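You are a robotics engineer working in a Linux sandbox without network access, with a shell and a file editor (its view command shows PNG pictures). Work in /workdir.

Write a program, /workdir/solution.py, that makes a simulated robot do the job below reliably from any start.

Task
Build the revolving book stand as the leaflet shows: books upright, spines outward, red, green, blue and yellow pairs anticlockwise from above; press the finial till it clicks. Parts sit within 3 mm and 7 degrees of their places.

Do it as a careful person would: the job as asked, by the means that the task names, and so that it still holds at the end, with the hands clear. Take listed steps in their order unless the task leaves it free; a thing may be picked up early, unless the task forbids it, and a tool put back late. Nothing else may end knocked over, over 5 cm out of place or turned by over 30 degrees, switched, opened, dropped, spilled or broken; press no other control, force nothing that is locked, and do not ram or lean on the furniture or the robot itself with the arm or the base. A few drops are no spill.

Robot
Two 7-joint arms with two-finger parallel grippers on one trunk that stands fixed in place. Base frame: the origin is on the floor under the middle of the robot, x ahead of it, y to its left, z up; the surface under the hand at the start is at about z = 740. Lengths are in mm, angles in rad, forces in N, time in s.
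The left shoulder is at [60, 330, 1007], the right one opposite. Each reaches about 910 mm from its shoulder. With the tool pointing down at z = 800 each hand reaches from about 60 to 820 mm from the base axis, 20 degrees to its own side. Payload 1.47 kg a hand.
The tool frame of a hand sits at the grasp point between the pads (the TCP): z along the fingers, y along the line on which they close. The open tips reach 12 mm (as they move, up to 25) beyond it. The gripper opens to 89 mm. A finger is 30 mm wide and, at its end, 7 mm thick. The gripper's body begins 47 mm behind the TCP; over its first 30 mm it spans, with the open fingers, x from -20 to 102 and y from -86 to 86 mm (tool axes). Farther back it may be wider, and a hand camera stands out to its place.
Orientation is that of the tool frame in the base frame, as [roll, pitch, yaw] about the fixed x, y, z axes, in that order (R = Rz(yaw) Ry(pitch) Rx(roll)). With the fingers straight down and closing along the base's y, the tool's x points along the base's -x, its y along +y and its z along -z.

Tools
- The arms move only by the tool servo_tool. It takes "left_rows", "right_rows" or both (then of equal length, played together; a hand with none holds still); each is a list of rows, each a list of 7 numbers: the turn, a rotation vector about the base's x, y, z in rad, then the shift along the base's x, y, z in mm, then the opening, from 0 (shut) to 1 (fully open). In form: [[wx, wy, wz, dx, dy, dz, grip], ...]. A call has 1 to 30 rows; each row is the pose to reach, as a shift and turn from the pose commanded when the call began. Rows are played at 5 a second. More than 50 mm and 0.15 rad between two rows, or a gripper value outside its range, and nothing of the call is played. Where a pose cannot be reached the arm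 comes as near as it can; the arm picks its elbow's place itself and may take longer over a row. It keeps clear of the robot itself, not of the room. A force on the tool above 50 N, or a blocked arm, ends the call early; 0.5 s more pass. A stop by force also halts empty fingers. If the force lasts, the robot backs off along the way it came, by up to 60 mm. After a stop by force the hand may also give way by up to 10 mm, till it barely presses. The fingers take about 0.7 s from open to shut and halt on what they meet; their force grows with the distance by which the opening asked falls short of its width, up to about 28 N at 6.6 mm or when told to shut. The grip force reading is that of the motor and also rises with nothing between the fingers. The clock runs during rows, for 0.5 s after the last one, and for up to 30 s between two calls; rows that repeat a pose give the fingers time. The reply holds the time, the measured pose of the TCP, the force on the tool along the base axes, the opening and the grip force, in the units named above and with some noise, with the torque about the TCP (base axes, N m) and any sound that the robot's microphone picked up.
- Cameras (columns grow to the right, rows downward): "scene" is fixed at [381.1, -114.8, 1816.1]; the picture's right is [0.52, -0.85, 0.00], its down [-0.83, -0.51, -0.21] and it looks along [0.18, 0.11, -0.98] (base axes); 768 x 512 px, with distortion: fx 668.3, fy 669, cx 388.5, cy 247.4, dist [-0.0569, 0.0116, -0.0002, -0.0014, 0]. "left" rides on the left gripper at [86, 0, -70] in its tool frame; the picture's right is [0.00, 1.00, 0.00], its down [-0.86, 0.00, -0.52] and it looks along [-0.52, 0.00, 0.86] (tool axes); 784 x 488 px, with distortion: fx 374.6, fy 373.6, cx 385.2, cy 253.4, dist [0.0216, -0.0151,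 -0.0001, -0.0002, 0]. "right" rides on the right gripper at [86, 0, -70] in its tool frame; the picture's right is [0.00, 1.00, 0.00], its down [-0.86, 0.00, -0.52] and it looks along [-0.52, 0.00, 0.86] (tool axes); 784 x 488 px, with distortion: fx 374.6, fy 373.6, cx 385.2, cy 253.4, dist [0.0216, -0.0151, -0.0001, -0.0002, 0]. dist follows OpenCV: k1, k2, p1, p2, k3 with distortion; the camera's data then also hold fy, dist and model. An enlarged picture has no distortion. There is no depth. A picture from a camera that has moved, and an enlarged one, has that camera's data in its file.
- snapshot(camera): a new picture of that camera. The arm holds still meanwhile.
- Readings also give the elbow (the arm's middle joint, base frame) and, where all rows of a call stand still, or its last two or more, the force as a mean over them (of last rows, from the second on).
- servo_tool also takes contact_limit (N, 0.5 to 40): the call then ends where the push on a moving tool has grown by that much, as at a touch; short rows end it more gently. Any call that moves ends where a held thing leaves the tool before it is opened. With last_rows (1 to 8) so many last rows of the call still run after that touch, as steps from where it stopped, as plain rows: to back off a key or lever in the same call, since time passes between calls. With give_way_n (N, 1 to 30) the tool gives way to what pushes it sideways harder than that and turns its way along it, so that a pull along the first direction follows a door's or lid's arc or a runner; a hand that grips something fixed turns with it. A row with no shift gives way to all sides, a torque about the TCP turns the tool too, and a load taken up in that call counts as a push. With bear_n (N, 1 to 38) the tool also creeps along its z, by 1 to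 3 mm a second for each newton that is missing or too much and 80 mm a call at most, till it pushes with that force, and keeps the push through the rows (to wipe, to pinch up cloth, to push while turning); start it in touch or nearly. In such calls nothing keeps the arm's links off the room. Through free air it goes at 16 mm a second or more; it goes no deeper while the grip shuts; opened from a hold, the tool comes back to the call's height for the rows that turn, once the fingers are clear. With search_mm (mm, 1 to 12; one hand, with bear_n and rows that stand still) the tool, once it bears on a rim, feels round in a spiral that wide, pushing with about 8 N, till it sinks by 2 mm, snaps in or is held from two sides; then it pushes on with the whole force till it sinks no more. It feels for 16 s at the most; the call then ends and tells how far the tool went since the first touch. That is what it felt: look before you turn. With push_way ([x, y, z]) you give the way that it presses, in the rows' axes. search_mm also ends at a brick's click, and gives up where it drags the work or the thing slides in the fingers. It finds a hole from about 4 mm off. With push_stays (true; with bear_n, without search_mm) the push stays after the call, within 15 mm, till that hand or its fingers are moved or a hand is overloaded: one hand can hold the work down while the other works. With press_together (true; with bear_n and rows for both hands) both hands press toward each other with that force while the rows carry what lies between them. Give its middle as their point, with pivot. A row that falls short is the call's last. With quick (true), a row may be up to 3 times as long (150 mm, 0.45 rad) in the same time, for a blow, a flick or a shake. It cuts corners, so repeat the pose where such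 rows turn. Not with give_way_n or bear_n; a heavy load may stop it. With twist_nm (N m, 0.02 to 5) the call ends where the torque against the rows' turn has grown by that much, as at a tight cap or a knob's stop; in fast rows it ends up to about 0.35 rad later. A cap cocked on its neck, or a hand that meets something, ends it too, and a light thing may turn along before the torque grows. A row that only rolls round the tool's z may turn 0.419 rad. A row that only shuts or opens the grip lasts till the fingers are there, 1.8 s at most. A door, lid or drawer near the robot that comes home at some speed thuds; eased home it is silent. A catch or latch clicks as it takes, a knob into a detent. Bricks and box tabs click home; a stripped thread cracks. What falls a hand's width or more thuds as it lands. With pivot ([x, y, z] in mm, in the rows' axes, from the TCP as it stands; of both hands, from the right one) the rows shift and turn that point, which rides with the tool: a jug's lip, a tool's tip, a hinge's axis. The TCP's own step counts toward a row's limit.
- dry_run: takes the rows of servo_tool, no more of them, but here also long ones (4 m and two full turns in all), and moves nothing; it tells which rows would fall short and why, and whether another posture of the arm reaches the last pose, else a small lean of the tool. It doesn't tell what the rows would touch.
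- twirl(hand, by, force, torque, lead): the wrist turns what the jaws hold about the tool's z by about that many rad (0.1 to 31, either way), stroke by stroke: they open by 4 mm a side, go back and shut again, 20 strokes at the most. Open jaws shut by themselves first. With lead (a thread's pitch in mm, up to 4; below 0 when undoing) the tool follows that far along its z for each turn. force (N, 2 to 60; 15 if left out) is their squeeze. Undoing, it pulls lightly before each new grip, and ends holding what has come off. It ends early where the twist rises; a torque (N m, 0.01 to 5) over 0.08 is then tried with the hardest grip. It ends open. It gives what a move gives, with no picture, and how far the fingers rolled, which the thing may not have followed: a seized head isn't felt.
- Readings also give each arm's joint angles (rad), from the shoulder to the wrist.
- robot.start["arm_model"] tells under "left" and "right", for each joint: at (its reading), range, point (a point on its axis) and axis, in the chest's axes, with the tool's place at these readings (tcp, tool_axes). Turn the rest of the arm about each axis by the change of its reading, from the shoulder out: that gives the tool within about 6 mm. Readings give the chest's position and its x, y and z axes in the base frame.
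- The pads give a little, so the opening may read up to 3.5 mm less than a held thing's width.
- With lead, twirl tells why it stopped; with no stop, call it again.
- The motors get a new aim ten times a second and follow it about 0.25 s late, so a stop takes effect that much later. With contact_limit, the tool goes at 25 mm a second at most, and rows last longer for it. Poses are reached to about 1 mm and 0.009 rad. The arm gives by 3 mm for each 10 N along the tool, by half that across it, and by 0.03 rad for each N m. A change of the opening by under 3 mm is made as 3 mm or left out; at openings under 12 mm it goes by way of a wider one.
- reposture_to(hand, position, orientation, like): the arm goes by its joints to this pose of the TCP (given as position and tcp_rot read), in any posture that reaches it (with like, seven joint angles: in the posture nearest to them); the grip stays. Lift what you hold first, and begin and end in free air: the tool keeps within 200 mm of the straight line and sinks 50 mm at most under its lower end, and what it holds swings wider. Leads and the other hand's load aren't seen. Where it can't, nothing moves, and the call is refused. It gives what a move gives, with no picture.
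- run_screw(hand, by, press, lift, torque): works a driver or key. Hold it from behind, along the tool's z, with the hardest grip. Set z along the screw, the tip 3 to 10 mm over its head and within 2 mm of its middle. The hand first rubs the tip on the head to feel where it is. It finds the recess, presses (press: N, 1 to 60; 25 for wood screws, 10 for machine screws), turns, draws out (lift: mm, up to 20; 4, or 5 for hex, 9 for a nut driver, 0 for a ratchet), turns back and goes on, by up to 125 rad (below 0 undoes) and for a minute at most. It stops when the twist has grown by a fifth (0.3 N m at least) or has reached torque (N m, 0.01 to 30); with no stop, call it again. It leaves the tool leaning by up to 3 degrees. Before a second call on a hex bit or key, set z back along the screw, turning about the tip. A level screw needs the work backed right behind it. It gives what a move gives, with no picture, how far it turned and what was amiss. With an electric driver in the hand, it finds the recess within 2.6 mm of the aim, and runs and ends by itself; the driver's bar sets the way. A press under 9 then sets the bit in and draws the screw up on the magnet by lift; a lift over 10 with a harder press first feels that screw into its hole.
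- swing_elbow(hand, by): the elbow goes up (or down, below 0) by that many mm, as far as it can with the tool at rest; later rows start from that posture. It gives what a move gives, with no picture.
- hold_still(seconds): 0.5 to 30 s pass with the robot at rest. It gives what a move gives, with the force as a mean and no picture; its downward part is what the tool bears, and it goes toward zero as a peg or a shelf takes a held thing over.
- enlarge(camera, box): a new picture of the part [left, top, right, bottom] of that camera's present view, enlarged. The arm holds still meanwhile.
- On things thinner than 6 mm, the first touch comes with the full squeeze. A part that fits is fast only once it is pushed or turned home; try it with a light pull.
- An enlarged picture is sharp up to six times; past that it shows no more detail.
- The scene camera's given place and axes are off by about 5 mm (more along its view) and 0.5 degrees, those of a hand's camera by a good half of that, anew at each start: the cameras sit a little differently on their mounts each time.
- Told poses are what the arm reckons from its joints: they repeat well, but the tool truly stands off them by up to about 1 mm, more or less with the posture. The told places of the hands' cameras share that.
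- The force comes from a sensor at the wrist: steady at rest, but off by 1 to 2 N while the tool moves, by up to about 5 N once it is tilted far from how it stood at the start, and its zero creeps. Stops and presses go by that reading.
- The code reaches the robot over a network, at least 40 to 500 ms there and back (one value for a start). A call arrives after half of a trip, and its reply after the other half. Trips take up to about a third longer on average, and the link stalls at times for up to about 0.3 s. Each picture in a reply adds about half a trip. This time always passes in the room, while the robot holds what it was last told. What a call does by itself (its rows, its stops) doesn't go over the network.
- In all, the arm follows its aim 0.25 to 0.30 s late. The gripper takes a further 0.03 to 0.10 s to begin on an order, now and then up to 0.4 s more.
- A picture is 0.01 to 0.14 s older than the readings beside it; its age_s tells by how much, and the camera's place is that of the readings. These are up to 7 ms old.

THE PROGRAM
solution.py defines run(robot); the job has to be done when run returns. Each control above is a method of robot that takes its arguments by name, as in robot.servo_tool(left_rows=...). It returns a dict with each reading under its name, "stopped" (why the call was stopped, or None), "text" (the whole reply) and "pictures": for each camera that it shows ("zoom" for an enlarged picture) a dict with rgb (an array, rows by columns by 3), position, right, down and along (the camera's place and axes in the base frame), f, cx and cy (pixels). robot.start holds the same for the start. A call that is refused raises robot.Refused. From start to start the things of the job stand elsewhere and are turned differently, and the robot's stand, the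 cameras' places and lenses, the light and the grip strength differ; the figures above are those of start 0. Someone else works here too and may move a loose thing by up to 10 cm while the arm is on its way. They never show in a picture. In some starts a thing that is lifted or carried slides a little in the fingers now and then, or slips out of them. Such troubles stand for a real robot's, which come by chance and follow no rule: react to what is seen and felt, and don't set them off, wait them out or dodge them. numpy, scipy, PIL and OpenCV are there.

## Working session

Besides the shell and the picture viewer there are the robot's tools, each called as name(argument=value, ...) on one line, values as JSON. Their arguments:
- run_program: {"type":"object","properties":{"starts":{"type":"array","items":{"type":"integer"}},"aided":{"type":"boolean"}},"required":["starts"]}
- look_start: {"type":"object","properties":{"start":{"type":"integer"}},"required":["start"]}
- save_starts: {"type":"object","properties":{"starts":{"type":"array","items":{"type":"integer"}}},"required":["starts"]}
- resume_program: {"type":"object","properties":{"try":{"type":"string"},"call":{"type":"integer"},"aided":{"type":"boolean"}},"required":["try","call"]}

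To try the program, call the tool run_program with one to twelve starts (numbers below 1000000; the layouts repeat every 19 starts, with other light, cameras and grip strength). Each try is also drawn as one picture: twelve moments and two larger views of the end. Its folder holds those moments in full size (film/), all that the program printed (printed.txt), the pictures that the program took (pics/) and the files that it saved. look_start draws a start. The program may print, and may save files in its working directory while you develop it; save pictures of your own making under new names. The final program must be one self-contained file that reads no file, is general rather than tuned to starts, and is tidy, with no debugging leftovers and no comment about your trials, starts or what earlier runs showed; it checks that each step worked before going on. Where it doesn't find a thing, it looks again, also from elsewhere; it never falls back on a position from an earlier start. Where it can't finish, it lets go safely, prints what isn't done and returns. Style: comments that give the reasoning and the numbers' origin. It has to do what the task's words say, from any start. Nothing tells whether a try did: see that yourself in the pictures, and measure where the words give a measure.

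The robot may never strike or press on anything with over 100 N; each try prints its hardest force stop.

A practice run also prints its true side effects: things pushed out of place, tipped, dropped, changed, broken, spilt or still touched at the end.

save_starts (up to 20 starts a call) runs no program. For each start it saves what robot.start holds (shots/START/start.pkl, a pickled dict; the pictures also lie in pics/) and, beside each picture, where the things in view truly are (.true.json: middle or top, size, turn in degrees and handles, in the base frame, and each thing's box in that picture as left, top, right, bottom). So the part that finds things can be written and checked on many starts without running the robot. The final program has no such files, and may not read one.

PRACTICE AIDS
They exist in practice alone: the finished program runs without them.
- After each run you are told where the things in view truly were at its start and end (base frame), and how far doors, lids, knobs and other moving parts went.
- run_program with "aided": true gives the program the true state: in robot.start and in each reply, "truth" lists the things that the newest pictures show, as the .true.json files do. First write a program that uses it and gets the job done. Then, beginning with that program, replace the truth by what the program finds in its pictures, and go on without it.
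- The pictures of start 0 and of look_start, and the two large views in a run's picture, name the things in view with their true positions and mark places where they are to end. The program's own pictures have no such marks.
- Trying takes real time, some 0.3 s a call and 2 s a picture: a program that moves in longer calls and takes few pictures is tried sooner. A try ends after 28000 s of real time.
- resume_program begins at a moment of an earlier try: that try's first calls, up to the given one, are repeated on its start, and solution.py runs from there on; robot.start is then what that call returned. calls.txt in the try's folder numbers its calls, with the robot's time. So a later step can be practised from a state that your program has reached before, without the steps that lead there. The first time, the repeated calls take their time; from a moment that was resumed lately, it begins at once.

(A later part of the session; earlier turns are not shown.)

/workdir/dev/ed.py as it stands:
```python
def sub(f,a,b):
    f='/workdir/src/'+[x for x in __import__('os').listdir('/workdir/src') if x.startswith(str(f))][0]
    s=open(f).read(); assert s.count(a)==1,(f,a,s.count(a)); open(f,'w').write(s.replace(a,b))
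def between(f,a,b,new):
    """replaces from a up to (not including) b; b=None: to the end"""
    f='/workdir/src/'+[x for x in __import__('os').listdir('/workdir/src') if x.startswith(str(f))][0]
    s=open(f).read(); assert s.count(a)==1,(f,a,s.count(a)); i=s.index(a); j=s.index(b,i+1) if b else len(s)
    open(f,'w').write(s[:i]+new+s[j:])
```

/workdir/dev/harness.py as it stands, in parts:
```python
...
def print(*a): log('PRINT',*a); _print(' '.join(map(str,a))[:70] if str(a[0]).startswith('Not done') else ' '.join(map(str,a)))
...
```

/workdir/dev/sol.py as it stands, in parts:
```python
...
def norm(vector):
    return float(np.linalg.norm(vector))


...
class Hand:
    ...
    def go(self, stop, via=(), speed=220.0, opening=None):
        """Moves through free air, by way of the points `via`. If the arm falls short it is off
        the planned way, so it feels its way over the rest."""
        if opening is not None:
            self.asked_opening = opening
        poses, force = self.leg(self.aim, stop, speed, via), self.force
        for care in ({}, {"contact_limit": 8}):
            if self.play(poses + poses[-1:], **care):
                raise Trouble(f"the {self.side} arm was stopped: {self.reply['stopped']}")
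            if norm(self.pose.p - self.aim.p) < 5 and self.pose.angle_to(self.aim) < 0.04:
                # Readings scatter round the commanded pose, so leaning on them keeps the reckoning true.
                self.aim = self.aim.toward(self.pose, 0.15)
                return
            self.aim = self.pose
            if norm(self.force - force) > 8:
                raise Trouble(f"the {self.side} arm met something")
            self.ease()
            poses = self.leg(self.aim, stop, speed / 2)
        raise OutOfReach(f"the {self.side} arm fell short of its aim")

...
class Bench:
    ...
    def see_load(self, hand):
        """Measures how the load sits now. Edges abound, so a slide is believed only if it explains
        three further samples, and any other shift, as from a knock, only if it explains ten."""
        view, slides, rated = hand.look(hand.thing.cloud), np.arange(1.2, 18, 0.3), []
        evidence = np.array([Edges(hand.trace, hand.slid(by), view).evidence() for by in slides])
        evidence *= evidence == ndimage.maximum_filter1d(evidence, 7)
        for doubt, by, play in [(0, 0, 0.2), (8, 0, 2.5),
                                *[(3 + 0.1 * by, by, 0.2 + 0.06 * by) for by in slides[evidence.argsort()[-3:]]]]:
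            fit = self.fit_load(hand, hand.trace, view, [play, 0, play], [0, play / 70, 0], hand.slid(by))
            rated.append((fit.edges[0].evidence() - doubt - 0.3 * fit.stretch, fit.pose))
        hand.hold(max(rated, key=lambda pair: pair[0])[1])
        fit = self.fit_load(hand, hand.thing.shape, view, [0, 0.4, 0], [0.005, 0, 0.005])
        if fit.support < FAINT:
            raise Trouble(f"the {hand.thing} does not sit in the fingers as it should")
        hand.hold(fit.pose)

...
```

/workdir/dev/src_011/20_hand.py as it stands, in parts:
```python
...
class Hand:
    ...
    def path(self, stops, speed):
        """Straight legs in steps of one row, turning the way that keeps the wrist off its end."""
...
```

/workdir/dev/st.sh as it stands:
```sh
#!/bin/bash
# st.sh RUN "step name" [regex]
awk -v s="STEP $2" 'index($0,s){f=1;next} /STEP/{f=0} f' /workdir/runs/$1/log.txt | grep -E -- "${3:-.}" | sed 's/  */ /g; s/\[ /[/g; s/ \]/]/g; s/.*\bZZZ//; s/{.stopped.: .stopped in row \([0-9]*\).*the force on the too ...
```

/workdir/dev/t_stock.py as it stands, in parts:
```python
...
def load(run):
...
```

```bash
cd /workdir; python3 - <<'E'
import sys; sys.path.insert(0,'dev')
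from ed import *
sub(20,'if norm(self.force - force) > 8:','if norm(self.force) > norm(force) + 8:')
sub(30,'''Edges abound, so a slide is believed only if it explains
        three further samples, and any other shift, as from a knock, only if it explains ten."""''','''Edges abound, so a slide is believed only if it explains
        three further samples, and any other shift, as from a knock, only if it explains eight."""''')
E
dev/st.sh 020_start52 "partition 4" " \. |PRINT|PICK|RESTOCK|REFUSED" | sed -n '/attempt 1/,/attempt 4/p' | cut -c1-190 | (head -22; echo ...; tail -22)
```

```text
577 880 PRINT partition 4,attempt 1: the partition slipped out of the fingers
578 881 . l ser 1 [0. 0. 0.] -> [453.7,349.8,915.5] F [0.6,0.4,-1.0] o 46.60 j357 [-0.34 -0.15 0.02] 
579 882 . l ser 2 [0. 0. 29.9] -> [453.4,349.7,945.8] F [0.7,0.3,-1.1] o 46.60 j357 [-0.33 -0.11 -0.04] 
580 887 . l ser 18 [-28.3 35.6 19.5] -> [425.3,385.6,965.1] F [0.1,0.4,-0.2] o 88.80 j357 [0.4 3.06 -1.16] 
581 888 . l swi 1 [0 0 0] -> [425.4,385.6,965.1] F [0.0,0.5,-0.3] o 88.80 j357 [0.39 3.06 -1.17] 
583 890 . l swi 1 [0 0 0] -> [425.4,385.6,965.1] F [0.0,0.7,-0.3] o 88.80 j357 [0.39 3.06 -1.17] 
584 893 . l ser 12 [33.1 -15.8 10.] -> [458.4,370.0,974.9] F [0.0,0.5,-0.4] o 88.80 j357 [0.66 2.94 -2.53] 
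585 894 . l swi 1 [0 0 0] -> [458.3,370.1,974.9] F [-0.1,0.7,-0.4] o 88.80 j357 [0.66 2.94 -2.53] 
587 896 . l swi 1 [0 0 0] -> [458.3,370.1,974.9] F [-0.1,0.7,-0.5] o 88.80 j357 [0.66 2.94 -2.53] 
588 900 . l ser 20 [9.5 -31.7 -8.8] -> [467.9,337.1,966.0] F [-0.1,0.6,-0.3] o 88.80 j357 [0.22 3.07 0.21] 
589 904 . l ser 15 [6.6 -22.2 -6.2] -> [474.1,315.7,959.8] F [0.1,0.6,-0.4] o 88.80 j357 [0.17 3.08 2.21] 
590 905 . l swi 1 [0 0 0] -> [474.1,315.7,959.8] F [0.2,0.6,-0.3] o 88.80 j357 [0.17 3.08 2.21] 
592 907 . l swi 1 [0 0 0] -> [474.1,315.8,959.8] F [0.1,0.6,-0.3] o 88.80 j357 [0.17 3.08 2.21] 
593 910 . l ser 12 [-54. 11.9 0.1] -> [420.6,327.1,960.2] F [0.1,0.7,-0.4] o 88.80 j357 [0.39 3.08 0.66] 
594 912 . l swi 1 [0 0 0] -> [420.7,327.2,960.2] F [0.1,0.8,-0.4] o 88.80 j357 [0.39 3.08 0.66] 
595 912 RESTOCK missing [] 3 finial [386. 379. 752.] -2 up [-0.99 0. -0.11]; partition [477. 350. 740.] -90; top deck [402. 194. 748.] 0; post [380. -455. 746.] -0; post 
596 932 . l swi 1 [0 0 0] -> [420.7,327.1,960.2] F [0.3,1.0,-0.4] o 88.80 j357 [0.39 3.08 0.66] 
597 934 . l ser 9 [8.9 22.1 -14.1] -> [429.2,349.4,945.9] F [0.1,0.9,-0.2] o 16.60 j357 [0.29 3.08 1.58] 
598 935 . l swi 1 [0 0 0] -> [429.1,349.3,946.0] F [0.0,0.8,-0.3] o 16.60 j357 [0.29 3.08 1.58] 
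600 937 . l swi 1 [0 0 0] -> [429.1,349.3,946.0] F [0.1,1.0,-0.3] o 16.60 j357 [0.29 3.08 1.58] 
601 939 . l ser 3 [45.4 0.6 0.] -> [474.1,350.5,946.0] F [0.3,0.7,-0.5] o 16.60 j357 [0.36 3.01 1.65] 
602 940 . l swi 1 [0 0 0] -> [474.1,350.5,945.9] F [0.2,0.9,-0.5] o 16.60 j357 [0.35 3.01 1.65] 
...
```

```bash
cd /workdir; dev/st.sh 020_start52 "partition 4" " \. |PRINT|PICK|RESTOCK|REFUSED" | grep -B7 "attempt [23]" | cut -c1-130; cat > dev/arm.py <<'E'
import pickle,numpy as np,sys
from scipy.spatial.transform import Rotation as Ro
from scipy.optimize import least_squares
np.set_printoptions(precision=2,suppress=True,linewidth=170)
S=pickle.load(open('/workdir/shots/0/start.pkl','rb')); M=S['arm_model']['left']
J=M['joints'] if 'joints' in M else M
def fk(q):
    R=np.eye(3);p=np.zeros(3)
    for j,a in zip(J,q):
        r=Ro.from_rotvec(np.array(j['axis'])/np.linalg.norm(j['axis'])*(a-j['at'])).as_matrix(); pt=np.array(j['point'])
        p=p+R@(pt-r@pt); R=R@r
    return R@np.array(M['tcp'])+p+[0,0,1007],R@np.array(M['tool_axes']).T
def ik(p,z=(0,0,-1),q0=(0,1.5,1)):
    f=lambda x:fk([0,x[0],0,x[1],0,x[2],0])
    r=least_squares(lambda x:np.r_[(f(x)[0]-p)[[0,2]],200*(f(x)[1][:,2]-z)],q0); return r.x,r.cost
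if __name__=='__main__':
    print([j['range'] for j in J])
    for z in (780,850,945,1020,1070):
        print(z,*['x%d %s'%(x,ik(np.array([x,330,z]))[0]) for x in (260,350,450,550,650)])
E
python3 dev/arm.py
```

```text
610 949 . l ser 2 [-0. -0. 8.] -> [475.5,348.8,839.8] F [0.2,0.7,-0.4] o 4.80 j357 [0.49 2.85 1.8] 
611 951 . l ser 3 [-0. -0. 16.1] -> [475.4,349.8,855.6] F [0.3,0.9,-0.7] o 4.80 j357 [0.5 2.86 1.78] 
612 952 . l ser 4 [0. 0. 98.6] -> [475.4,349.9,954.9] F [0.2,0.9,-0.4] o 4.80 j357 [0.54 2.94 1.71] 
613 955 . l ser 17 [13. -549.3 16.7] -> [553.5,102.4,954.1] F [0.5,0.9,-0.4] o 4.80 j357 [0.54 2.66 2.12] 
614 956 . l swi 1 [0 0 0] -> [553.5,102.4,954.0] F [0.3,0.8,-0.4] o 4.80 j357 [0.54 2.66 2.12] 
615 957 . l ser 18 [-65.2 -302. 17.] CL8) -> [551.9,95.9,954.1] F [0.1,0.7,-0.3] o 4.80 j357 [0.55 2.66 2.13] 
616 959 . l swi 1 [0 0 0] -> [551.7,96.2,954.2] F [0.2,0.8,-0.4] o 4.80 j357 [0.61 2.62 2.16] 
616 959 PRINT partition 4,attempt 2: the left arm fell short of its aim
617 960 . l ser 3 [0. 0. 55.1] -> [549.9,97.2,962.1] F [0.2,0.8,-0.3] o 4.80 j357 [0.61 2.6 2.15] 
618 961 . l swi 1 [0 0 0] -> [550.0,97.3,962.2] F [0.3,0.8,-0.4] o 4.80 j357 [0.61 2.6 2.15] 
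619 962 . l ser 4 [2. -1.3 47.1] CL8) -> [548.7,98.3,969.5] F [0.2,0.9,-0.6] o 4.80 j357 [0.6 2.62 2.15] 
620 963 . l swi 1 [0 0 0] -> [548.6,97.8,969.5] F [0.3,0.6,-0.5] o 4.80 j357 [0.6 2.62 2.15] 
620 963 PRINT partition 4,attempt 3: the left arm fell short of its aimTraceback (most recent call last):
  File "/workdir/dev/arm.py", line 17, in <module>
    print([j['range'] for j in J])
           ~^^^^^^^^^
TypeError: string indices must be integers, not 'str'
```

```bash
cd /workdir; python3 -c "
import pickle;S=pickle.load(open('shots/0/start.pkl','rb'));print(str(S['arm_model']['left'])[:900])"
```

```text
{'at': [1.17391, -0.60737, -0.84614, 2.11324, -0.44419, 1.47079, -2.66826], 'range': [[-3.05433, 3.05433], [-2.02458, 2.05949], [-3.05433, 3.05433], [-0.05236, 3.15905], [-3.05433, 3.05433], [-1.65806, 3.10669], [-3.05433, 3.05433]], 'point': [[60.0, 330.0, 0.0], [60.0, 330.0, 0.0], [-4.6, 484.2, 240.6], [42.7, 473.0, 260.5], [367.3, 344.1, 295.9], [367.3, 344.1, 295.9], [435.0, 309.4, 198.9]], 'axis': [[0.0, 0.0, -1.0], [0.9222, 0.3866, 0.0], [0.2206, -0.5263, -0.8212], [0.3737, 0.8233, -0.4273], [-0.8855, 0.4538, 0.0998], [0.4561, 0.8899, 0.0003], [-0.0001, -0.0003, 1.0]], 'slides': [False, False, False, False, False, False, False], 'tcp': [435.0, 309.5, 49.1], 'tool_axes': [[-1.0, 0.0003, -0.0001], [0.0003, 1.0, 0.0003], [0.0001, 0.0003, -1.0]]}
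```

```bash
cd /workdir; sed -i "s/^J=.*/J=[{k:M[k][i] for k in('at','range','point','axis')} for i in range(7)]/" dev/arm.py; python3 dev/arm.py; grep -n "^58[0] \|^579 " runs/020_start52/calls.txt | cut -c1-400; python3 - <<'E'
import glob,re
for d in sorted(glob.glob('/workdir/runs/0[12][046]_*')):
    p={}
    try: L=open(d+'/log.txt').readlines()
    except: continue
    for l in L:
        m=re.search(r' \. (\w) .*j357 \[(.*?)\]',l)
        if m:
            j=[float(x) for x in m.group(2).split()]; s=m.group(1)
            if s in p and (abs(j[1])>1.5>abs(p[s][1]) or abs(j[0])>1.57>abs(p[s][0])): print(d[-11:],p[s],re.sub(' +',' ',l)[:130].strip())
            p[s]=j
E
```

```text
[[-3.05433, 3.05433], [-2.02458, 2.05949], [-3.05433, 3.05433], [-0.05236, 3.15905], [-3.05433, 3.05433], [-1.65806, 3.10669], [-3.05433, 3.05433]]
780 x260 [-0.59  3.19  0.54] x350 [-0.18  2.89  0.43] x450 [0.11 2.54 0.49] x550 [0.36 2.16 0.61] x650 [0.63 1.72 0.79]
850 x260 [-0.93  3.09  0.98] x350 [-0.44  2.83  0.75] x450 [-0.08  2.5   0.72] x550 [0.22 2.13 0.79] x650 [0.52 1.68 0.94]
945 x260 [-1.05  2.86  1.33] x350 [-0.62  2.65  1.11] x450 [-0.24  2.36  1.02] x550 [0.09 2.   1.05] x650 [0.42 1.54 1.17]
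1020 x260 [-1.02  2.64  1.52] x350 [-0.66  2.46  1.34] x450 [-0.3   2.19  1.25] x550 [0.04 1.84 1.26] x650 [0.4  1.36 1.38]
1070 x260 [-0.97  2.47  1.64] x350 [-0.65  2.31  1.47] x450 [-0.3   2.05  1.39] x550 [0.04 1.7  1.4 ] x650 [0.43 1.18 1.53]
579:579 882.3 s servo_tool
580:580 886.8 s servo_tool
/010_start0 [1.29, -0.57, 0.73] 129 287 . l ser 14 [-60.1 199.9 0.1] -> [569.3, 334.4, 1069.7] F [0.4, 0.1, 0.3] o 0.00 j357 [ 1.8 -0.51 -1.1 ]
010_start11 [1.22, 0.23, 0.81] 190 398 . l ser 8 [180. 110. 0.] -> [630.0, 134.9, 1069.7] F [0.5, -0.1, 0.2] o 0.00 j357 [1.78 0.06 0.32]
010_start11 [1.3, -0.64, -0.58] 202 428 . l ser 5 [ 0. 0. 148.2] -> [483.7, 112.2, 1009.0] F [0.2, -0.2, -0.3] o 4.80 j357 [ 1.67 -0.43 -0.71]
010_start11 [0.75, 0.48, -2.29] 249 520 . r ser 13 [145.4 229.8 -0.1] -> [525.3, -10.7, 1015.4] F [-0.1, 0.0, -0.4] o 13.10 j357 [ 1.66 0.81 -0.65]
/010_start2 [0.68, 0.29, -1.32] 108 229 . l ser 20 [ 97.7 -125.7 -0.1] -> [486.4, 19.7, 1008.6] F [0.3, -0.2, -0.4] o 4.80 j357 [1.8 0.5 1.45]
/010_start2 [0.8, 0.57, -2.43] 204 395 . r ser 15 [203.3 195.1 -0. ] -> [552.1, 20.4, 1016.4] F [0.7, -0.3, -0.5] o 13.20 j357 [ 1.69 0.93 -0.63]
/010_start2 [1.41, 0.99, -0.46] 344 643 . r ser 14 [ -70.1 -269.9 -0. ] -> [579.5, -515.6, 1069.4] F [1.8, 0.6, 0.2] o 0.00 j357 [ 1.96 1.07 -2.29]
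014_start32 [0.64, 0.13, -0.14] 267 477 . r ser 19 [-66.2 292.5 19.7] -> [410.3, -54.5, 977.1] F [-1.0, 0.6, 0.5] o 13.20 j357 [ 1.91 -0.3 -1.05]
014_start32 [-0.39, 0.2, -0.21] 658 1101 . l ser 20 [-165.1 -474.4 -25.4] -> [477.0, -98.6, 927.8] F [-0.9, -0.1, -1.0] o 22.00 j357 [-0.17 1.94 -2.54]
014_start33 [-0.98, 0.61, 0.69] 441 807 . r ser 6 [-207.4 0. 60. ] -> [449.6, -508.7, 1018.5] F [0.1, 0.7, 0.4] o 0.00 j357 [-2.08 0.35 0.58]
014_start33 [-0.8, -0.19, 0.07] 697 1255 . l ser 20 [ 56.4 -484.4 -25.2] -> [457.8, -109.8, 926.7] F [0.6, 1.3, -1.6] o 21.60 j357 [-1.81 -0.65 -1.03]
014_start34 [0.71, 0.42, -2.19] 249 486 . r ser 16 [205.4 404.5 19.3] -> [585.4, -4.3, 977.5] F [0.1, 0.5, 0.1] o 13.20 j357 [ 2. 0.72 -0.21]
014_start34 [1.16, 0.33, 0.26] 397 716 . r ser 17 [ 0.4 -0.1 -83. ] ('contact_limit', 4) -> [433.7, -111.7, 865.9] F [-0.4, 0.1, -0.6] o 24.10 j357 [1.58 0.17 0.
014_start34 [1.39, 0.42, -0.01] 420 753 . r ser 5 [ -0. 0. -25.] ('contact_limit', 5) -> [444.3, -237.5, 824.9] F [-0.2, 0.1, 0.2] o 33.30 j357 [1.6 0.38 0.03]
014_start34 [-1.45, -0.3, -0.41] 618 1108 . r ser 6 [ -0.1 0. -26.2] ('contact_limit', 5) -> [428.5, -487.1, 816.4] F [-0.2, 0.2, 0.1] o 33.30 j357 [-1.78 -0.32 -0
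014_start34 [-1.25, 0.65, 1.4] 655 1169 . r ser 4 [-113.8 0. 72.1] -> [450.7, -156.7, 1020.3] F [-0.5, -0.2, 0.4] o 11.90 j357 [-2.01 0.48 1.55]
014_start34 [0.17, 0.01, 0.43] 698 1253 . l ser 16 [ -86.4 -174.9 -25.1] -> [500.9, -70.4, 927.1] F [-0.6, -0.1, -0.8] o 21.40 j357 [ 0.18 -1.91 2.53]
014_start36 [0.65, 0.4, -2.26] 238 406 . r ser 15 [181.9 329.5 19.6] -> [561.5, -23.0, 977.4] F [0.0, 0.4, -0.5] o 12.80 j357 [ 2.02 0.61 -0.46]
014_start36 [-0.23, 0.12, -0.25] 667 1029 . l ser 17 [-142.7 -174.6 -25.4] -> [494.5, -68.2, 927.4] F [1.4, 0.9, -1.5] o 21.60 j357 [ 0.09 1.85 -2.56]
016_start31 [1.18, 0.84, -0.34] 272 517 . r ser 14 [173.2 214.2 19.8] -> [603.2, 22.9, 978.3] F [0.4, 0.1, 0.3] o 13.30 j357 [ 1.9 0.91 -0.18]
016_start31 [-0.35, 0.42, 1.06] 821 1487 . l ser 20 [-105.7 -518. -25.6] -> [517.2, -40.2, 926.7] F [0.3, 0.0, -0.5] o 22.00 j357 [ 0.03 -1.99 2.6 ]
016_start35 [-0.39, -0.26, 0.34] 251 488 . r ser 14 [ -70. -269.9 0.1] -> [529.7, -519.9, 1070.1] F [0.9, 1.5, 1.1] o 0.00 j357 [-1.89 -0.02 -1.77]
016_start35 [0.96, 0.62, -2.22] 289 584 . r ser 17 [162.6 221.2 19.3] -> [542.0, 31.5, 977.7] F [0.0, 0.4, -0.1] o 13.20 j357 [ 1.8 0.85 -0.34]
016_start37 [0.82, 0.53, -2.29] 289 509 . r ser 17 [193.6 223.3 19.8] -> [572.9, -17.5, 977.9] F [0.2, 0.2, -0.2] o 13.20 j357 [ 1.91 0.75 -0.39]
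016_start37 [-1.42, 0.74, 1.33] 650 1029 . r ser 4 [-100.9 0. 72.2] -> [450.0, -167.8, 1020.5] F [0.4, -0.3, -0.2] o 11.90 j357 [-2. 0.59 1.43]
016_start37 [-0.3, -0.17, -0.47] 699 1120 . l ser 18 [ 63.7 -430.4 -24.5] -> [507.3, -63.4, 926.9] F [0.5, 0.4, -0.4] o 21.90 j357 [-0.72 2. -2.46]
016_start39 [1.5, -0.15, -1.25] 719 1312 . l ser 11 [ 0. 0. 39.] -> [341.6, -113.3, 1020.2] F [0.4, 0.4, -1.0] o 49.60 j357 [ 2.05 0.28 -0.72]
016_start41 [-0.43, -0.36, -0.94] 855 1212 . l ser 16 [ 90.5 -463.3 -24.9] -> [520.1, -44.3, 927.5] F [0.2, 0.6, -0.9] o 21.80 j357 [-0.59 1.92 -2.46]
016_start44 [0.93, 0.47, -2.18] 261 466 . r ser 15 [136.1 390.4 18.9] -> [566.2, 81.3, 977.5] F [0.0, 0.4, -0.9] o 12.80 j357 [ 2. 0.83 -0.32]
016_start44 [-0.16, -0.22, -0.72] 685 1065 . l ser 16 [ 50.9 -478.9 -25. ] -> [481.9, 13.3, 926.7] F [-1.1, -0.2, -0.2] o 21.50 j357 [ 2.13 1.63 -0.08]
016_start45 [-0.4, 0.42, 2.02] 743 1133 . l ser 20 [-180.2 -302. 9.3] -> [459.0, -112.4, 961.2] F [-1.6, -2.4, -1.2] o 21.80 j357 [-0.3 -1.68 2.44]
016_start46 [0.9, 0.44, -2.12] 295 494 . r ser 14 [153.8 290.4 19.7] -> [583.5, -5.3, 976.9] F [-0.1, -0.1, -0.1] o 12.90 j357 [ 2.02 0.7 -0.47]
016_start46 [-0.9, -0.6, 0.15] 574 861 . r ser 20 [299.5 310.8 0. ] -> [645.3, -170.3, 908.8] F [-0.2, -0.2, -0.4] o 24.10 j357 [-1.93 -0.82 -1.91]
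016_start46 [-0.06, 0.32, 1.78] 896 1397 . l ser 20 [-110.3 -451.1 9. ] -> [499.5, -75.1, 961.3] F [0.2, 0.1, -0.7] o 21.80 j357 [ 0.25 -1.76 2.41] {'stops so far
020_start46 [0.13, 0.2, 1.28] 816 1204 . l ser 16 [-147. -198.9 8.8] -> [499.9, -72.8, 961.1] F [0.0, 0.3, -0.4] o 21.80 j357 [ 0.05 -1.86 2.48]
020_start47 [-0.27, 0.01, -0.48] 269 458 . l ser 9 [ 1.2 18.9 2.6] -> [419.2, 37.8, 948.7] F [4.0, 1.5, -2.8] o 60.80 j357 [-1.02 1.58 -2.09]
020_start47 [-0.62, 1.58, -1.99] 281 481 . l ser 20 [136. 141.9 2.1] -> [552.5, 178.3, 965.4] F [1.2, 0.0, -0.5] o 51.50 j357 [1.82 0.46 1.36]
020_start47 [-0.39, -0.26, 0.34] 440 744 . r ser 12 [ -70.1 -270. 0. ] -> [529.4, -520.3, 1069.8] F [0.5, 0.4, -0.7] o 0.00 j357 [-1.86 -0.05 -1.74]
020_start48 [0.2, -0.52, -1.18] 675 1047 . r ser 15 [ 24.1 -51.7 -19.5] -> [647.1, -357.6, 960.5] F [-0.7, -0.2, -0.6] o 23.90 j357 [ 0.32 1.81 -2.26]
020_start49 [1.48, -0.18, 0.84] 232 342 . r ser 6 [-81.6 -52.4 25. ] -> [377.1, -130.0, 980.7] F [0.0, 0.1, 0.0] o 48.00 j357 [ 2.17 -0.55 0.47]
020_start49 [-0.63, -0.33, 0.39] 251 372 . r ser 12 [ -70.1 -270. -0.1] -> [529.6, -520.0, 1069.3] F [-0.5, -0.1, 0.2] o 0.00 j357 [-1.61 -0.27 -1.58]
020_start50 [0.12, 0.22, 1.18] 851 1430 . l ser 18 [-107. -520.7 8.9] -> [516.4, -42.9, 961.0] F [-0.6, -0.4, -0.4] o 22.10 j357 [ 0.56 -1.96 2.45]
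020_start51 [-0.43, -0.27, 0.35] 498 698 . r ser 12 [ -70.1 -269.9 -0.1] -> [530.1, -519.6, 1069.8] F [0.1, -0.3, 0.4] o 0.00 j357 [-1.82 -0.07 -1.73]
020_start51 [0.01, -0.15, -0.57] 1035 1518 . l ser 14 [-162.5 -177.6 9.3] -> [478.5, -99.2, 961.3] F [0.3, -1.8, 0.6] o 21.50 j357 [ 0.56 1.77 -2.5 ]
020_start52 [-0.33, -0.11, -0.04] 580 887 . l ser 18 [-28.3 35.6 19.5] -> [425.3, 385.6, 965.1] F [0.1, 0.4, -0.2] o 88.80 j357 [ 0.4 3.06 -1.16]
020_start52 [0.51, 2.74, 2.19] 703 1089 . l ser 14 [-246.2 469.3 113.4] -> [299.1, 570.7, 1060.2] F [0.1, 0.8, -0.2] o 16.60 j357 [1.58 2.85 2.68]
020_start53 [1.45, 1.08, -2.33] 730 1317 . l swi 1 [0 0 0] -> [513.3, -54.6, 962.4] F [0.7, -0.3, 1.0] o 21.40 j357 [ 0.69 1.68 -2.49]
020_start57 [0.27, -0.25, -0.11] 874 1337 . l ser 14 [-146.9 -190.7 8.9] -> [506.7, -23.4, 960.8] F [1.0, -0.6, -0.3] o 21.80 j357 [ 0.38 -1.9 2.48]
020_start59 [0.06, 0.03, -0.82] 212 360 . r ser 14 [ 188.9 525. -103.7] -> [488.3, -44.5, 956.3] F [-0.2, 0.4, -0.7] o 47.50 j357 [1.64 0.72 1.7 ]
020_start59 [-0.61, -0.33, 0.39] 235 399 . r ser 12 [ -70.1 -270.1 -0.1] -> [529.2, -520.4, 1069.8] F [0.5, -0.1, -0.7] o 0.00 j357 [-1.62 -0.27 -1.58]
020_start59 [0.29, 0.14, 0.95] 864 1434 . l ser 14 [ -80.3 -171.8 9.5] -> [469.7, -45.1, 961.3] F [5.9, -3.6, 2.3] o 21.70 j357 [ 0.46 -1.89 2.49]
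020_start61 [1.47, 0.92, -2.42] 796 1529 . l ser 3 [ 0. 0. 78.9] -> [466.4, -103.7, 980.8] F [0.9, 0.1, -0.4] o 50.00 j357 [ 1.59 0.95 -2.24]
020_start62 [-0.62, -0.34, 0.4] 299 575 . r ser 12 [ -70. -270.1 -0.2] -> [529.5, -520.1, 1069.2] F [-2.0, 0.7, -1.0] o 0.00 j357 [-1.62 -0.27 -1.58]
020_start62 [0.21, -0.4, -1.28] 827 1499 . l ser 14 [-306.7 -412.1 8.8] -> [379.2, -117.1, 961.3] F [0.2, -0.7, -0.2] o 22.00 j357 [ 0.74 2.06 -2.63]
```

```bash
cd /workdir && wc -l src/*.py && cat src/10_base.py src/20_hand.py
```

```text
   120 src/10_base.py
   238 src/12_shapes.py
   223 src/14_view.py
   274 src/16_find.py
   263 src/20_hand.py
   109 src/25_grasp.py
   420 src/30_bench.py
   438 src/40_job.py
  2085 total
"""Builds the revolving book stand in the leaflet's order."""
import itertools
from collections import Counter
from contextlib import suppress
from functools import partial

import cv2
import numpy as np
from scipy import ndimage
from scipy.spatial import cKDTree
from scipy.spatial.transform import Rotation

PI = np.pi
UP = np.array([0.0, 0.0, 1.0])
TABLE = 740.0
TRAY = 748.0
FULL_OPENING = 89.0
SHOULDER = {"left": np.array([60.0, 330.0, 1007.0]), "right": np.array([60.0, -330.0, 1007.0])}
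CAMERA_TILT = 0.543


class Trouble(Exception):
    """A step did not work out."""


class OutOfReach(Trouble):
    """An arm stopped short in free air."""


def turn(vector):
    return Rotation.from_rotvec(np.array(vector, float)).as_matrix()


def turn_z(angle):
    c, s = np.cos(angle), np.sin(angle)
    return np.array([[c, -s, 0.0], [s, c, 0.0], [0.0, 0.0, 1.0]])


def turn_vector(matrix):
    return Rotation.from_matrix(matrix).as_rotvec()


def wrap(angle, period=2 * PI):
    return (angle + period / 2) % period - period / 2


def norm(vector):
    return float(np.linalg.norm(vector))


def unit(vector):
    return vector / norm(vector)


def grid(*axes):
    return np.stack(np.meshgrid(*axes, indexing="ij"), axis=-1).reshape(-1, len(axes)).astype(float)


def at_height(point, z):
    return np.array([point[0], point[1], z], float)


def distances(points, others):
    """How far each point is from the nearest of the others, seen from above."""
    return cKDTree(others[:, :2]).query(points[:, :2])[0]


class Pose:
    """A place p and axes R; `a @ b` chains two poses, `a(points)` carries points along."""

    def __init__(self, p=(0, 0, 0), R=np.eye(3)):
        self.p, self.R = np.array(p, float), np.array(R, float)

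    def __call__(self, points):
        return np.asarray(points, float) @ self.R.T + self.p

    def __matmul__(self, other):
        return Pose(self(other.p), self.R @ other.R)

    def inverse(self):
        return Pose(-self.p @ self.R, self.R.T)

    def shifted(self, by):
        return Pose(self.p + by, self.R)

    def toward(self, other, share):
        return Pose(self.p + share * (other.p - self.p), turn(share * turn_vector(other.R @ self.R.T)) @ self.R)

    def angle_to(self, other):
        return norm(turn_vector(self.R @ other.R.T))

    @property
    def yaw(self):
        """Taken from the y axis, which stays level when a hand tilts about its closing line."""
        return float(np.arctan2(-self.R[0, 1], self.R[1, 1]))


def upright(point, yaw=0.0):
    return Pose(point, turn_z(yaw))


def nudged(pose, step, about=(0, 0, 0)):
    """The pose after a shift and a turn (six numbers) in its own axes, about a point of its own."""
    R = turn(step[3:])
    return pose @ Pose(np.add(step[:3], about) - R @ about, R)


def tool_pose(point, heading, tilt=0.0):
    """Fingers down with the camera on the side `heading`; `tilt` swings the tips to that side."""
    return Pose(point, turn_z(heading) @ np.diag([1.0, -1.0, -1.0]) @ turn([0, tilt, 0]))


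def heading_of(tool):
    return wrap(tool.yaw + PI)


def tip_reach(opening):
    """How far the tips stand beyond the TCP: they swing on 55 mm links, from 25 mm at an
    opening of 18 mm to 12 mm when fully open."""
    return np.sqrt(55.0 ** 2 - ((opening - 18.0) / 2) ** 2) - 30.0
# ---------------------------------------------------------------------------------------------
# One arm with its gripper and camera.
# ---------------------------------------------------------------------------------------------

# Fingertips and loads cross the table at this height, which clears the finished stand.
CROSSING = SPINDLE_TOP + 25


class Hand:
    """One arm, moved by whole poses in the base frame."""

    def __init__(self, robot, side):
        self.robot, self.side, self.sign = robot, side, 1 if side == "left" else -1
        self.mount = Pose()             # how the camera truly sits, in its told axes
        self.balance = np.ones(3)
        self.thing = self.held = None   # the load, and its pose in the tool frame
        self.grasp = self.trace = None  # how it was taken, and where its edges showed just then
        self.asked_opening = FULL_OPENING
        self.clicked = False
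        self.read(robot.start)
        self.aim = self.pose            # rows count from the commanded pose, so it is tracked here
        self.wide = View(robot.start["pictures"][side], self)
        self.from_camera = self.wide.told.inverse() @ self.pose

    def read(self, reply):
        def value(name):
            return reply[f"{self.side}_{name}"]
        self.reply = reply
        self.note(Pose(value("position"), Rotation.from_euler("xyz", value("tcp_rot")).as_matrix()))
        self.force, self.twist = np.array(value("ft_force"), float), value("moment")[2]
        self.opening = float(value("opening"))
        self.joints = np.array(value("joint angles"), float)
        self.clicked |= any(sound in str(reply.get("heard")) for sound in ("snap", "click"))

    def note(self, pose):
        self.pose = pose
        if self.thing:
            self.thing.pose = pose @ self.held

    def look(self, points=None):
        """A new view. The arm still settles by some 0.3 mm after a move, which the camera's place tells."""
        picture = self.picture(points)
        camera = camera_pose(picture)
        self.from_camera = self.from_camera.toward(camera.inverse() @ self.pose, 0.1)
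        self.note(camera @ self.from_camera)
        return View(picture, self)

    def picture(self, points):
        """Enlarged round the given points, if there are any."""
        if points is not None:
            pixels = self.wide.project((self.wide.tool @ self.pose.inverse())(points))
            size = np.array(self.wide.size, float)
            low, high = np.clip(pixels.min(0) - 25, 0, size), np.clip(pixels.max(0) + 25, 0, size)
            half = size / 2 * max(((high - low) / size).max(), 1 / 6)
            if half[0] < 0.45 * size[0]:
                middle = np.clip((low + high) / 2, half, size - half)
                box = np.r_[middle - half, middle + half].tolist()
                return self.robot.enlarge(camera=self.side, box=box)["pictures"]["zoom"]
        return self.robot.snapshot(camera=self.side)["pictures"][self.side]

    def bearing(self, point):
        d = point - SHOULDER[self.side]
        return np.arctan2(d[1], d[0])

    def beside(self, tool, by):
        """The pose shifted along its closing line, to the side nearer the shoulder."""
        return tool.shifted(tool.R[:, 1] * np.copysign(by, tool.R[:, 1] @ (SHOULDER[self.side] - tool.p)))

    def spare_reach(self, tool):
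        """By the arm's model the wrist lies 247 mm behind the TCP and 76 mm toward the shoulder,
        and at most 649 mm from it."""
        along, way = tool.R[:, 2], tool.p - 247 * tool.R[:, 2] - SHOULDER[self.side]
        return 649 - np.hypot(way @ along, norm(np.cross(way, along)) - 76)

    def within_reach(self, tool):
        for _ in range(3):
            tool = tool.shifted(turn_z(self.bearing(tool.p))[:, 0] * min(self.spare_reach(tool) - 6, 0))
        return tool

    def wrist(self, tool=None):
        """The last joint's angle, anticlockwise from above, now or foreseen for a pose. It is zero
        with the camera facing away from the forearm and ends at 3.05 rad either way."""
        now = self.joints[6] * self.sign
        if tool is None:
            return now
        return wrap(now + tool.yaw - self.aim.yaw - self.bearing(tool.p) + self.bearing(self.aim.p))

    def strain(self, tool):
        """How awkward a pose is. The wrist bends with ease only to point the tool away from the arm."""
        ahead, aside, _ = tool.R[:, 2] @ turn_z(self.bearing(tool.p))
        return abs(self.wrist(tool)) + 3 * abs(aside) + 6 * max(-ahead, 0)

    def room(self, points, tool, opening):
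        """The least margin of a pose, up to 15 mm: to these points, the table, and the arm's limits."""
        own = tool.inverse()(points)
        near = np.vstack([points[((own > (-68, -101, -315)) & (own < (125, 101, 40))).all(1)], np.zeros(3)])
        return min(15, gap_to(near, tool, finger_boxes(opening) + BODY_BOXES), lowest(tool, BODY_BOXES) - TRAY,
                   self.spare_reach(tool) - 4, 50 * (2.95 - abs(self.wrist(tool))))

    def play(self, poses, **options):
        """Plays poses as rows; True if a touch or a force stopped them."""
        while poses:
            # 20 rows keep a call's turn under half a revolution, where rotation vectors wrap.
            part, poses, start = poses[:20], poses[20:], self.aim
            rows = np.array([np.r_[turn_vector(q.R @ start.R.T).round(3), (q.p - start.p).round(1),
                                   self.asked_opening / FULL_OPENING] for q in part])
            self.read(self.robot.servo_tool(**{f"{self.side}_rows": rows.tolist()}, **options))
            by, shift, stopped = rows[-1, :3], rows[-1, 3:6], self.reply["stopped"] or ""
            if self.thing and (self.opening < self.grasp.width / 2 or "left the tool" in stopped):
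                thing, self.thing, self.aim = self.thing, None, self.pose
                raise Trouble(f"the {thing} slipped out of the fingers")
            if stopped and "contact_limit" not in options:
                self.aim = self.pose
            else:
                # After a touch the commanded pose lies on the line, as far along as the tool got.
                share = (self.pose.p - start.p) @ shift / (shift @ shift + 1e-9) if stopped else 1
                self.aim = Pose(start.p + share * shift, turn(np.clip(share, 0, 1) * by) @ start.R)
            if stopped:
                return True
        return False

    def leg(self, start, stop, speed, via=()):
        """A way in steps of one row, turning in the sense that keeps the wrist off its end."""
        by = self.wrist(stop) - self.wrist(start) + self.bearing(stop.p) - self.bearing(start.p)
        lean = turn_vector(turn_z(-by) @ stop.R @ start.R.T)
        corners = np.vstack([start.p, *via, stop.p])
        run = np.r_[0, np.linalg.norm(np.diff(corners, axis=0), axis=1).cumsum()]
        count = int(max(run[-1] / (speed / 5), np.hypot(by, norm(lean)) / 0.14)) + 1
        return [self.within_reach(Pose([np.interp(share * run[-1], run, axis) for axis in corners.T],
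                                       turn_z(share * by) @ turn(share * lean) @ start.R))
                for share in np.arange(1, count + 1) / count]

    def go(self, stop, via=(), speed=220.0, opening=None):
        """Moves through free air, by way of the points `via`. If the arm falls short it is off
        the planned way, so it feels its way over the rest."""
        if opening is not None:
            self.asked_opening = opening
        poses, force = self.leg(self.aim, stop, speed, via), self.force
        for care in ({}, {"contact_limit": 8}):
            if self.play(poses + poses[-1:], **care):
                raise Trouble(f"the {self.side} arm was stopped: {self.reply['stopped']}")
            if norm(self.pose.p - self.aim.p) < 5 and self.pose.angle_to(self.aim) < 0.04:
                # Readings scatter round the commanded pose, so leaning on them keeps the reckoning true.
                self.aim = self.aim.toward(self.pose, 0.15)
                return
            self.aim = self.pose
            if norm(self.force) > norm(force) + 8:
                raise Trouble(f"the {self.side} arm met something")
            self.ease()
            poses = self.leg(self.aim, stop, speed / 2)
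        raise OutOfReach(f"the {self.side} arm fell short of its aim")

    def feel(self, tool, speed, limit):
        """Moves until the push has grown by `limit`; True if it did."""
        return self.play(self.leg(self.aim, tool, speed), contact_limit=limit)

    def set_opening(self, opening):
        self.asked_opening = min(opening, FULL_OPENING)
        self.play([self.aim])

    def lifted(self, tool, level=CROSSING):
        """The pose raised till fingers, camera and load are above a level."""
        low = lowest(tool, finger_boxes(18) + BODY_BOXES)
        if self.thing:
            low = min(low, self.thing.at(tool @ self.held).bottom)
        return tool.shifted(UP * max(level - low, 0))

    def rise(self, level=CROSSING):
        if self.lifted(self.aim, level).p[2] > self.aim.p[2] + 1:
            self.go(self.lifted(self.aim, level))

    def travel(self, tool, opening=None):
        """Up, across and down."""
        self.rise()
        if abs(self.joints[2]) > PI / 2 and not self.thing:
            # The upper arm has turned over, and turns back only with the hand near the shoulder.
            near = tool_pose(SHOULDER[self.side] + 300 * turn_z(self.bearing(self.aim.p))[:, 0], heading_of(self.aim))
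            self.play(self.leg(self.aim, near, 200))
            self.raise_elbow()
            self.straighten(near)
        self.ease()
        self.go(self.lifted(tool), opening=opening)
        self.ease()
        if tool.p[2] < self.aim.p[2] - 1:
            self.go(tool)

    def ease(self):
        """The elbow creeps sideways, most of all in tilted work, till some joint meets its end.
        The roll of the upper arm and of the forearm, zero with the elbow upright, tell of that."""
        upper, fore = abs(self.joints[[2, 4]])
        if (upper > 0.6 or fore > 0.3) and upper < PI / 2:
            self.raise_elbow()

    def raise_elbow(self):
        with suppress(self.robot.Refused):
            self.read(self.robot.swing_elbow(hand=self.side, by=150))

    def straighten(self, tool):
        """Goes by the joints to a pose, with the elbow upright over the arm."""
        bearing = self.bearing(tool.p)
        like = [-self.sign * bearing, 0.0, 0.0, 2.0, 0.0, 1.0, self.sign * wrap(heading_of(tool) - bearing)]
        try:
            self.read(self.robot.reposture_to(
                hand=self.side, position=tool.p.tolist(), like=[float(a) for a in like],
                orientation=Rotation.from_matrix(tool.R).as_euler("xyz").tolist()))
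            self.aim = self.pose if self.reply["stopped"] else tool
        except self.robot.Refused:
            self.go(tool)

    def hold(self, pose):
        """Notes that the load is now at this pose."""
        self.thing.pose, self.held = pose, self.pose.inverse() @ pose

    def slid(self, by):
        """Where the load would be after sliding by about so many mm. It sinks, and if it hangs to
        one side it swings down too; friction holds it as if at 19 mm from the pads' middle."""
        down = -self.pose.R[2] * (1, 0, 1)
        swing = np.cross(self.held(self.thing.shape.middle) - PADS, down) * (0, 1, 0) / 19 ** 2
        return nudged(self.pose, np.r_[down, swing] * by / (1 + 50 * norm(swing)), PADS) @ self.held

    def holding_at(self, goal):
        """The tool's pose that puts the load at `goal`."""
        return goal @ self.held.inverse()

    def settle(self, goal, within=0.6):
        """Brings the load's underside to `goal`. The joints move in steps worth up to 1 mm, while
        the readings are good to 0.1 mm, so the aim is nudged till a step falls near enough."""
        self.go(self.holding_at(goal), speed=120)
        for _ in range(4):
            miss = at_height(goal.p - self.thing.pose.p, 0)
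            if norm(miss) < within:
                break
            self.play([self.aim.shifted(0.5 * miss)])

    def lower(self, z, limit=4.0):
        """Lowers the load till it rests, which should be at the height `z`. Stops come 0.3 s late,
        so the first and last millimetres, where a touch is likely, go slowly."""
        for stop, speed, push in ((max(self.thing.pose.p[2] - 9, z + 4), 7, limit), (z + 4, 25, 2 * limit),
                                  (z - 4, 7, limit)):
            way = self.thing.pose.p[2] - stop
            if way > 1 and self.feel(self.aim.shifted(-UP * way), speed, push):
                break

    def draw_out(self, way, idle_force, idle_twist):
        """Lifts the load in short steps. Twisted by half a degree, a part binds in its rack and would
        take the tray along, so the hand yields whenever it bears 2 N more than the part's weight."""
        start, thing = self.aim, self.thing
        for _ in range(14):
            pull, risen = self.force - idle_force, (self.aim.p - start.p) @ way
            if -pull[2] > WEIGHTS.get(thing.shape, 0.5) + 2:
                self.go(Pose(self.aim.p - min(risen, 5) * way + at_height(0.2 * pull, 0),
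                             turn_z(0.004 * np.sign(self.twist - idle_twist)) @ self.aim.R))
            elif risen < 22:
                self.go(self.aim.shifted(way * (4 + risen)), speed=60)
            else:
                return
        self.feel(start, 15, WEIGHTS.get(thing.shape, 0.5) + 12)
        self.release()
        raise Trouble(f"the {thing} is stuck")

    def release(self, opening=None):
        self.thing = None
        self.set_opening(opening or self.grasp.opening)
```

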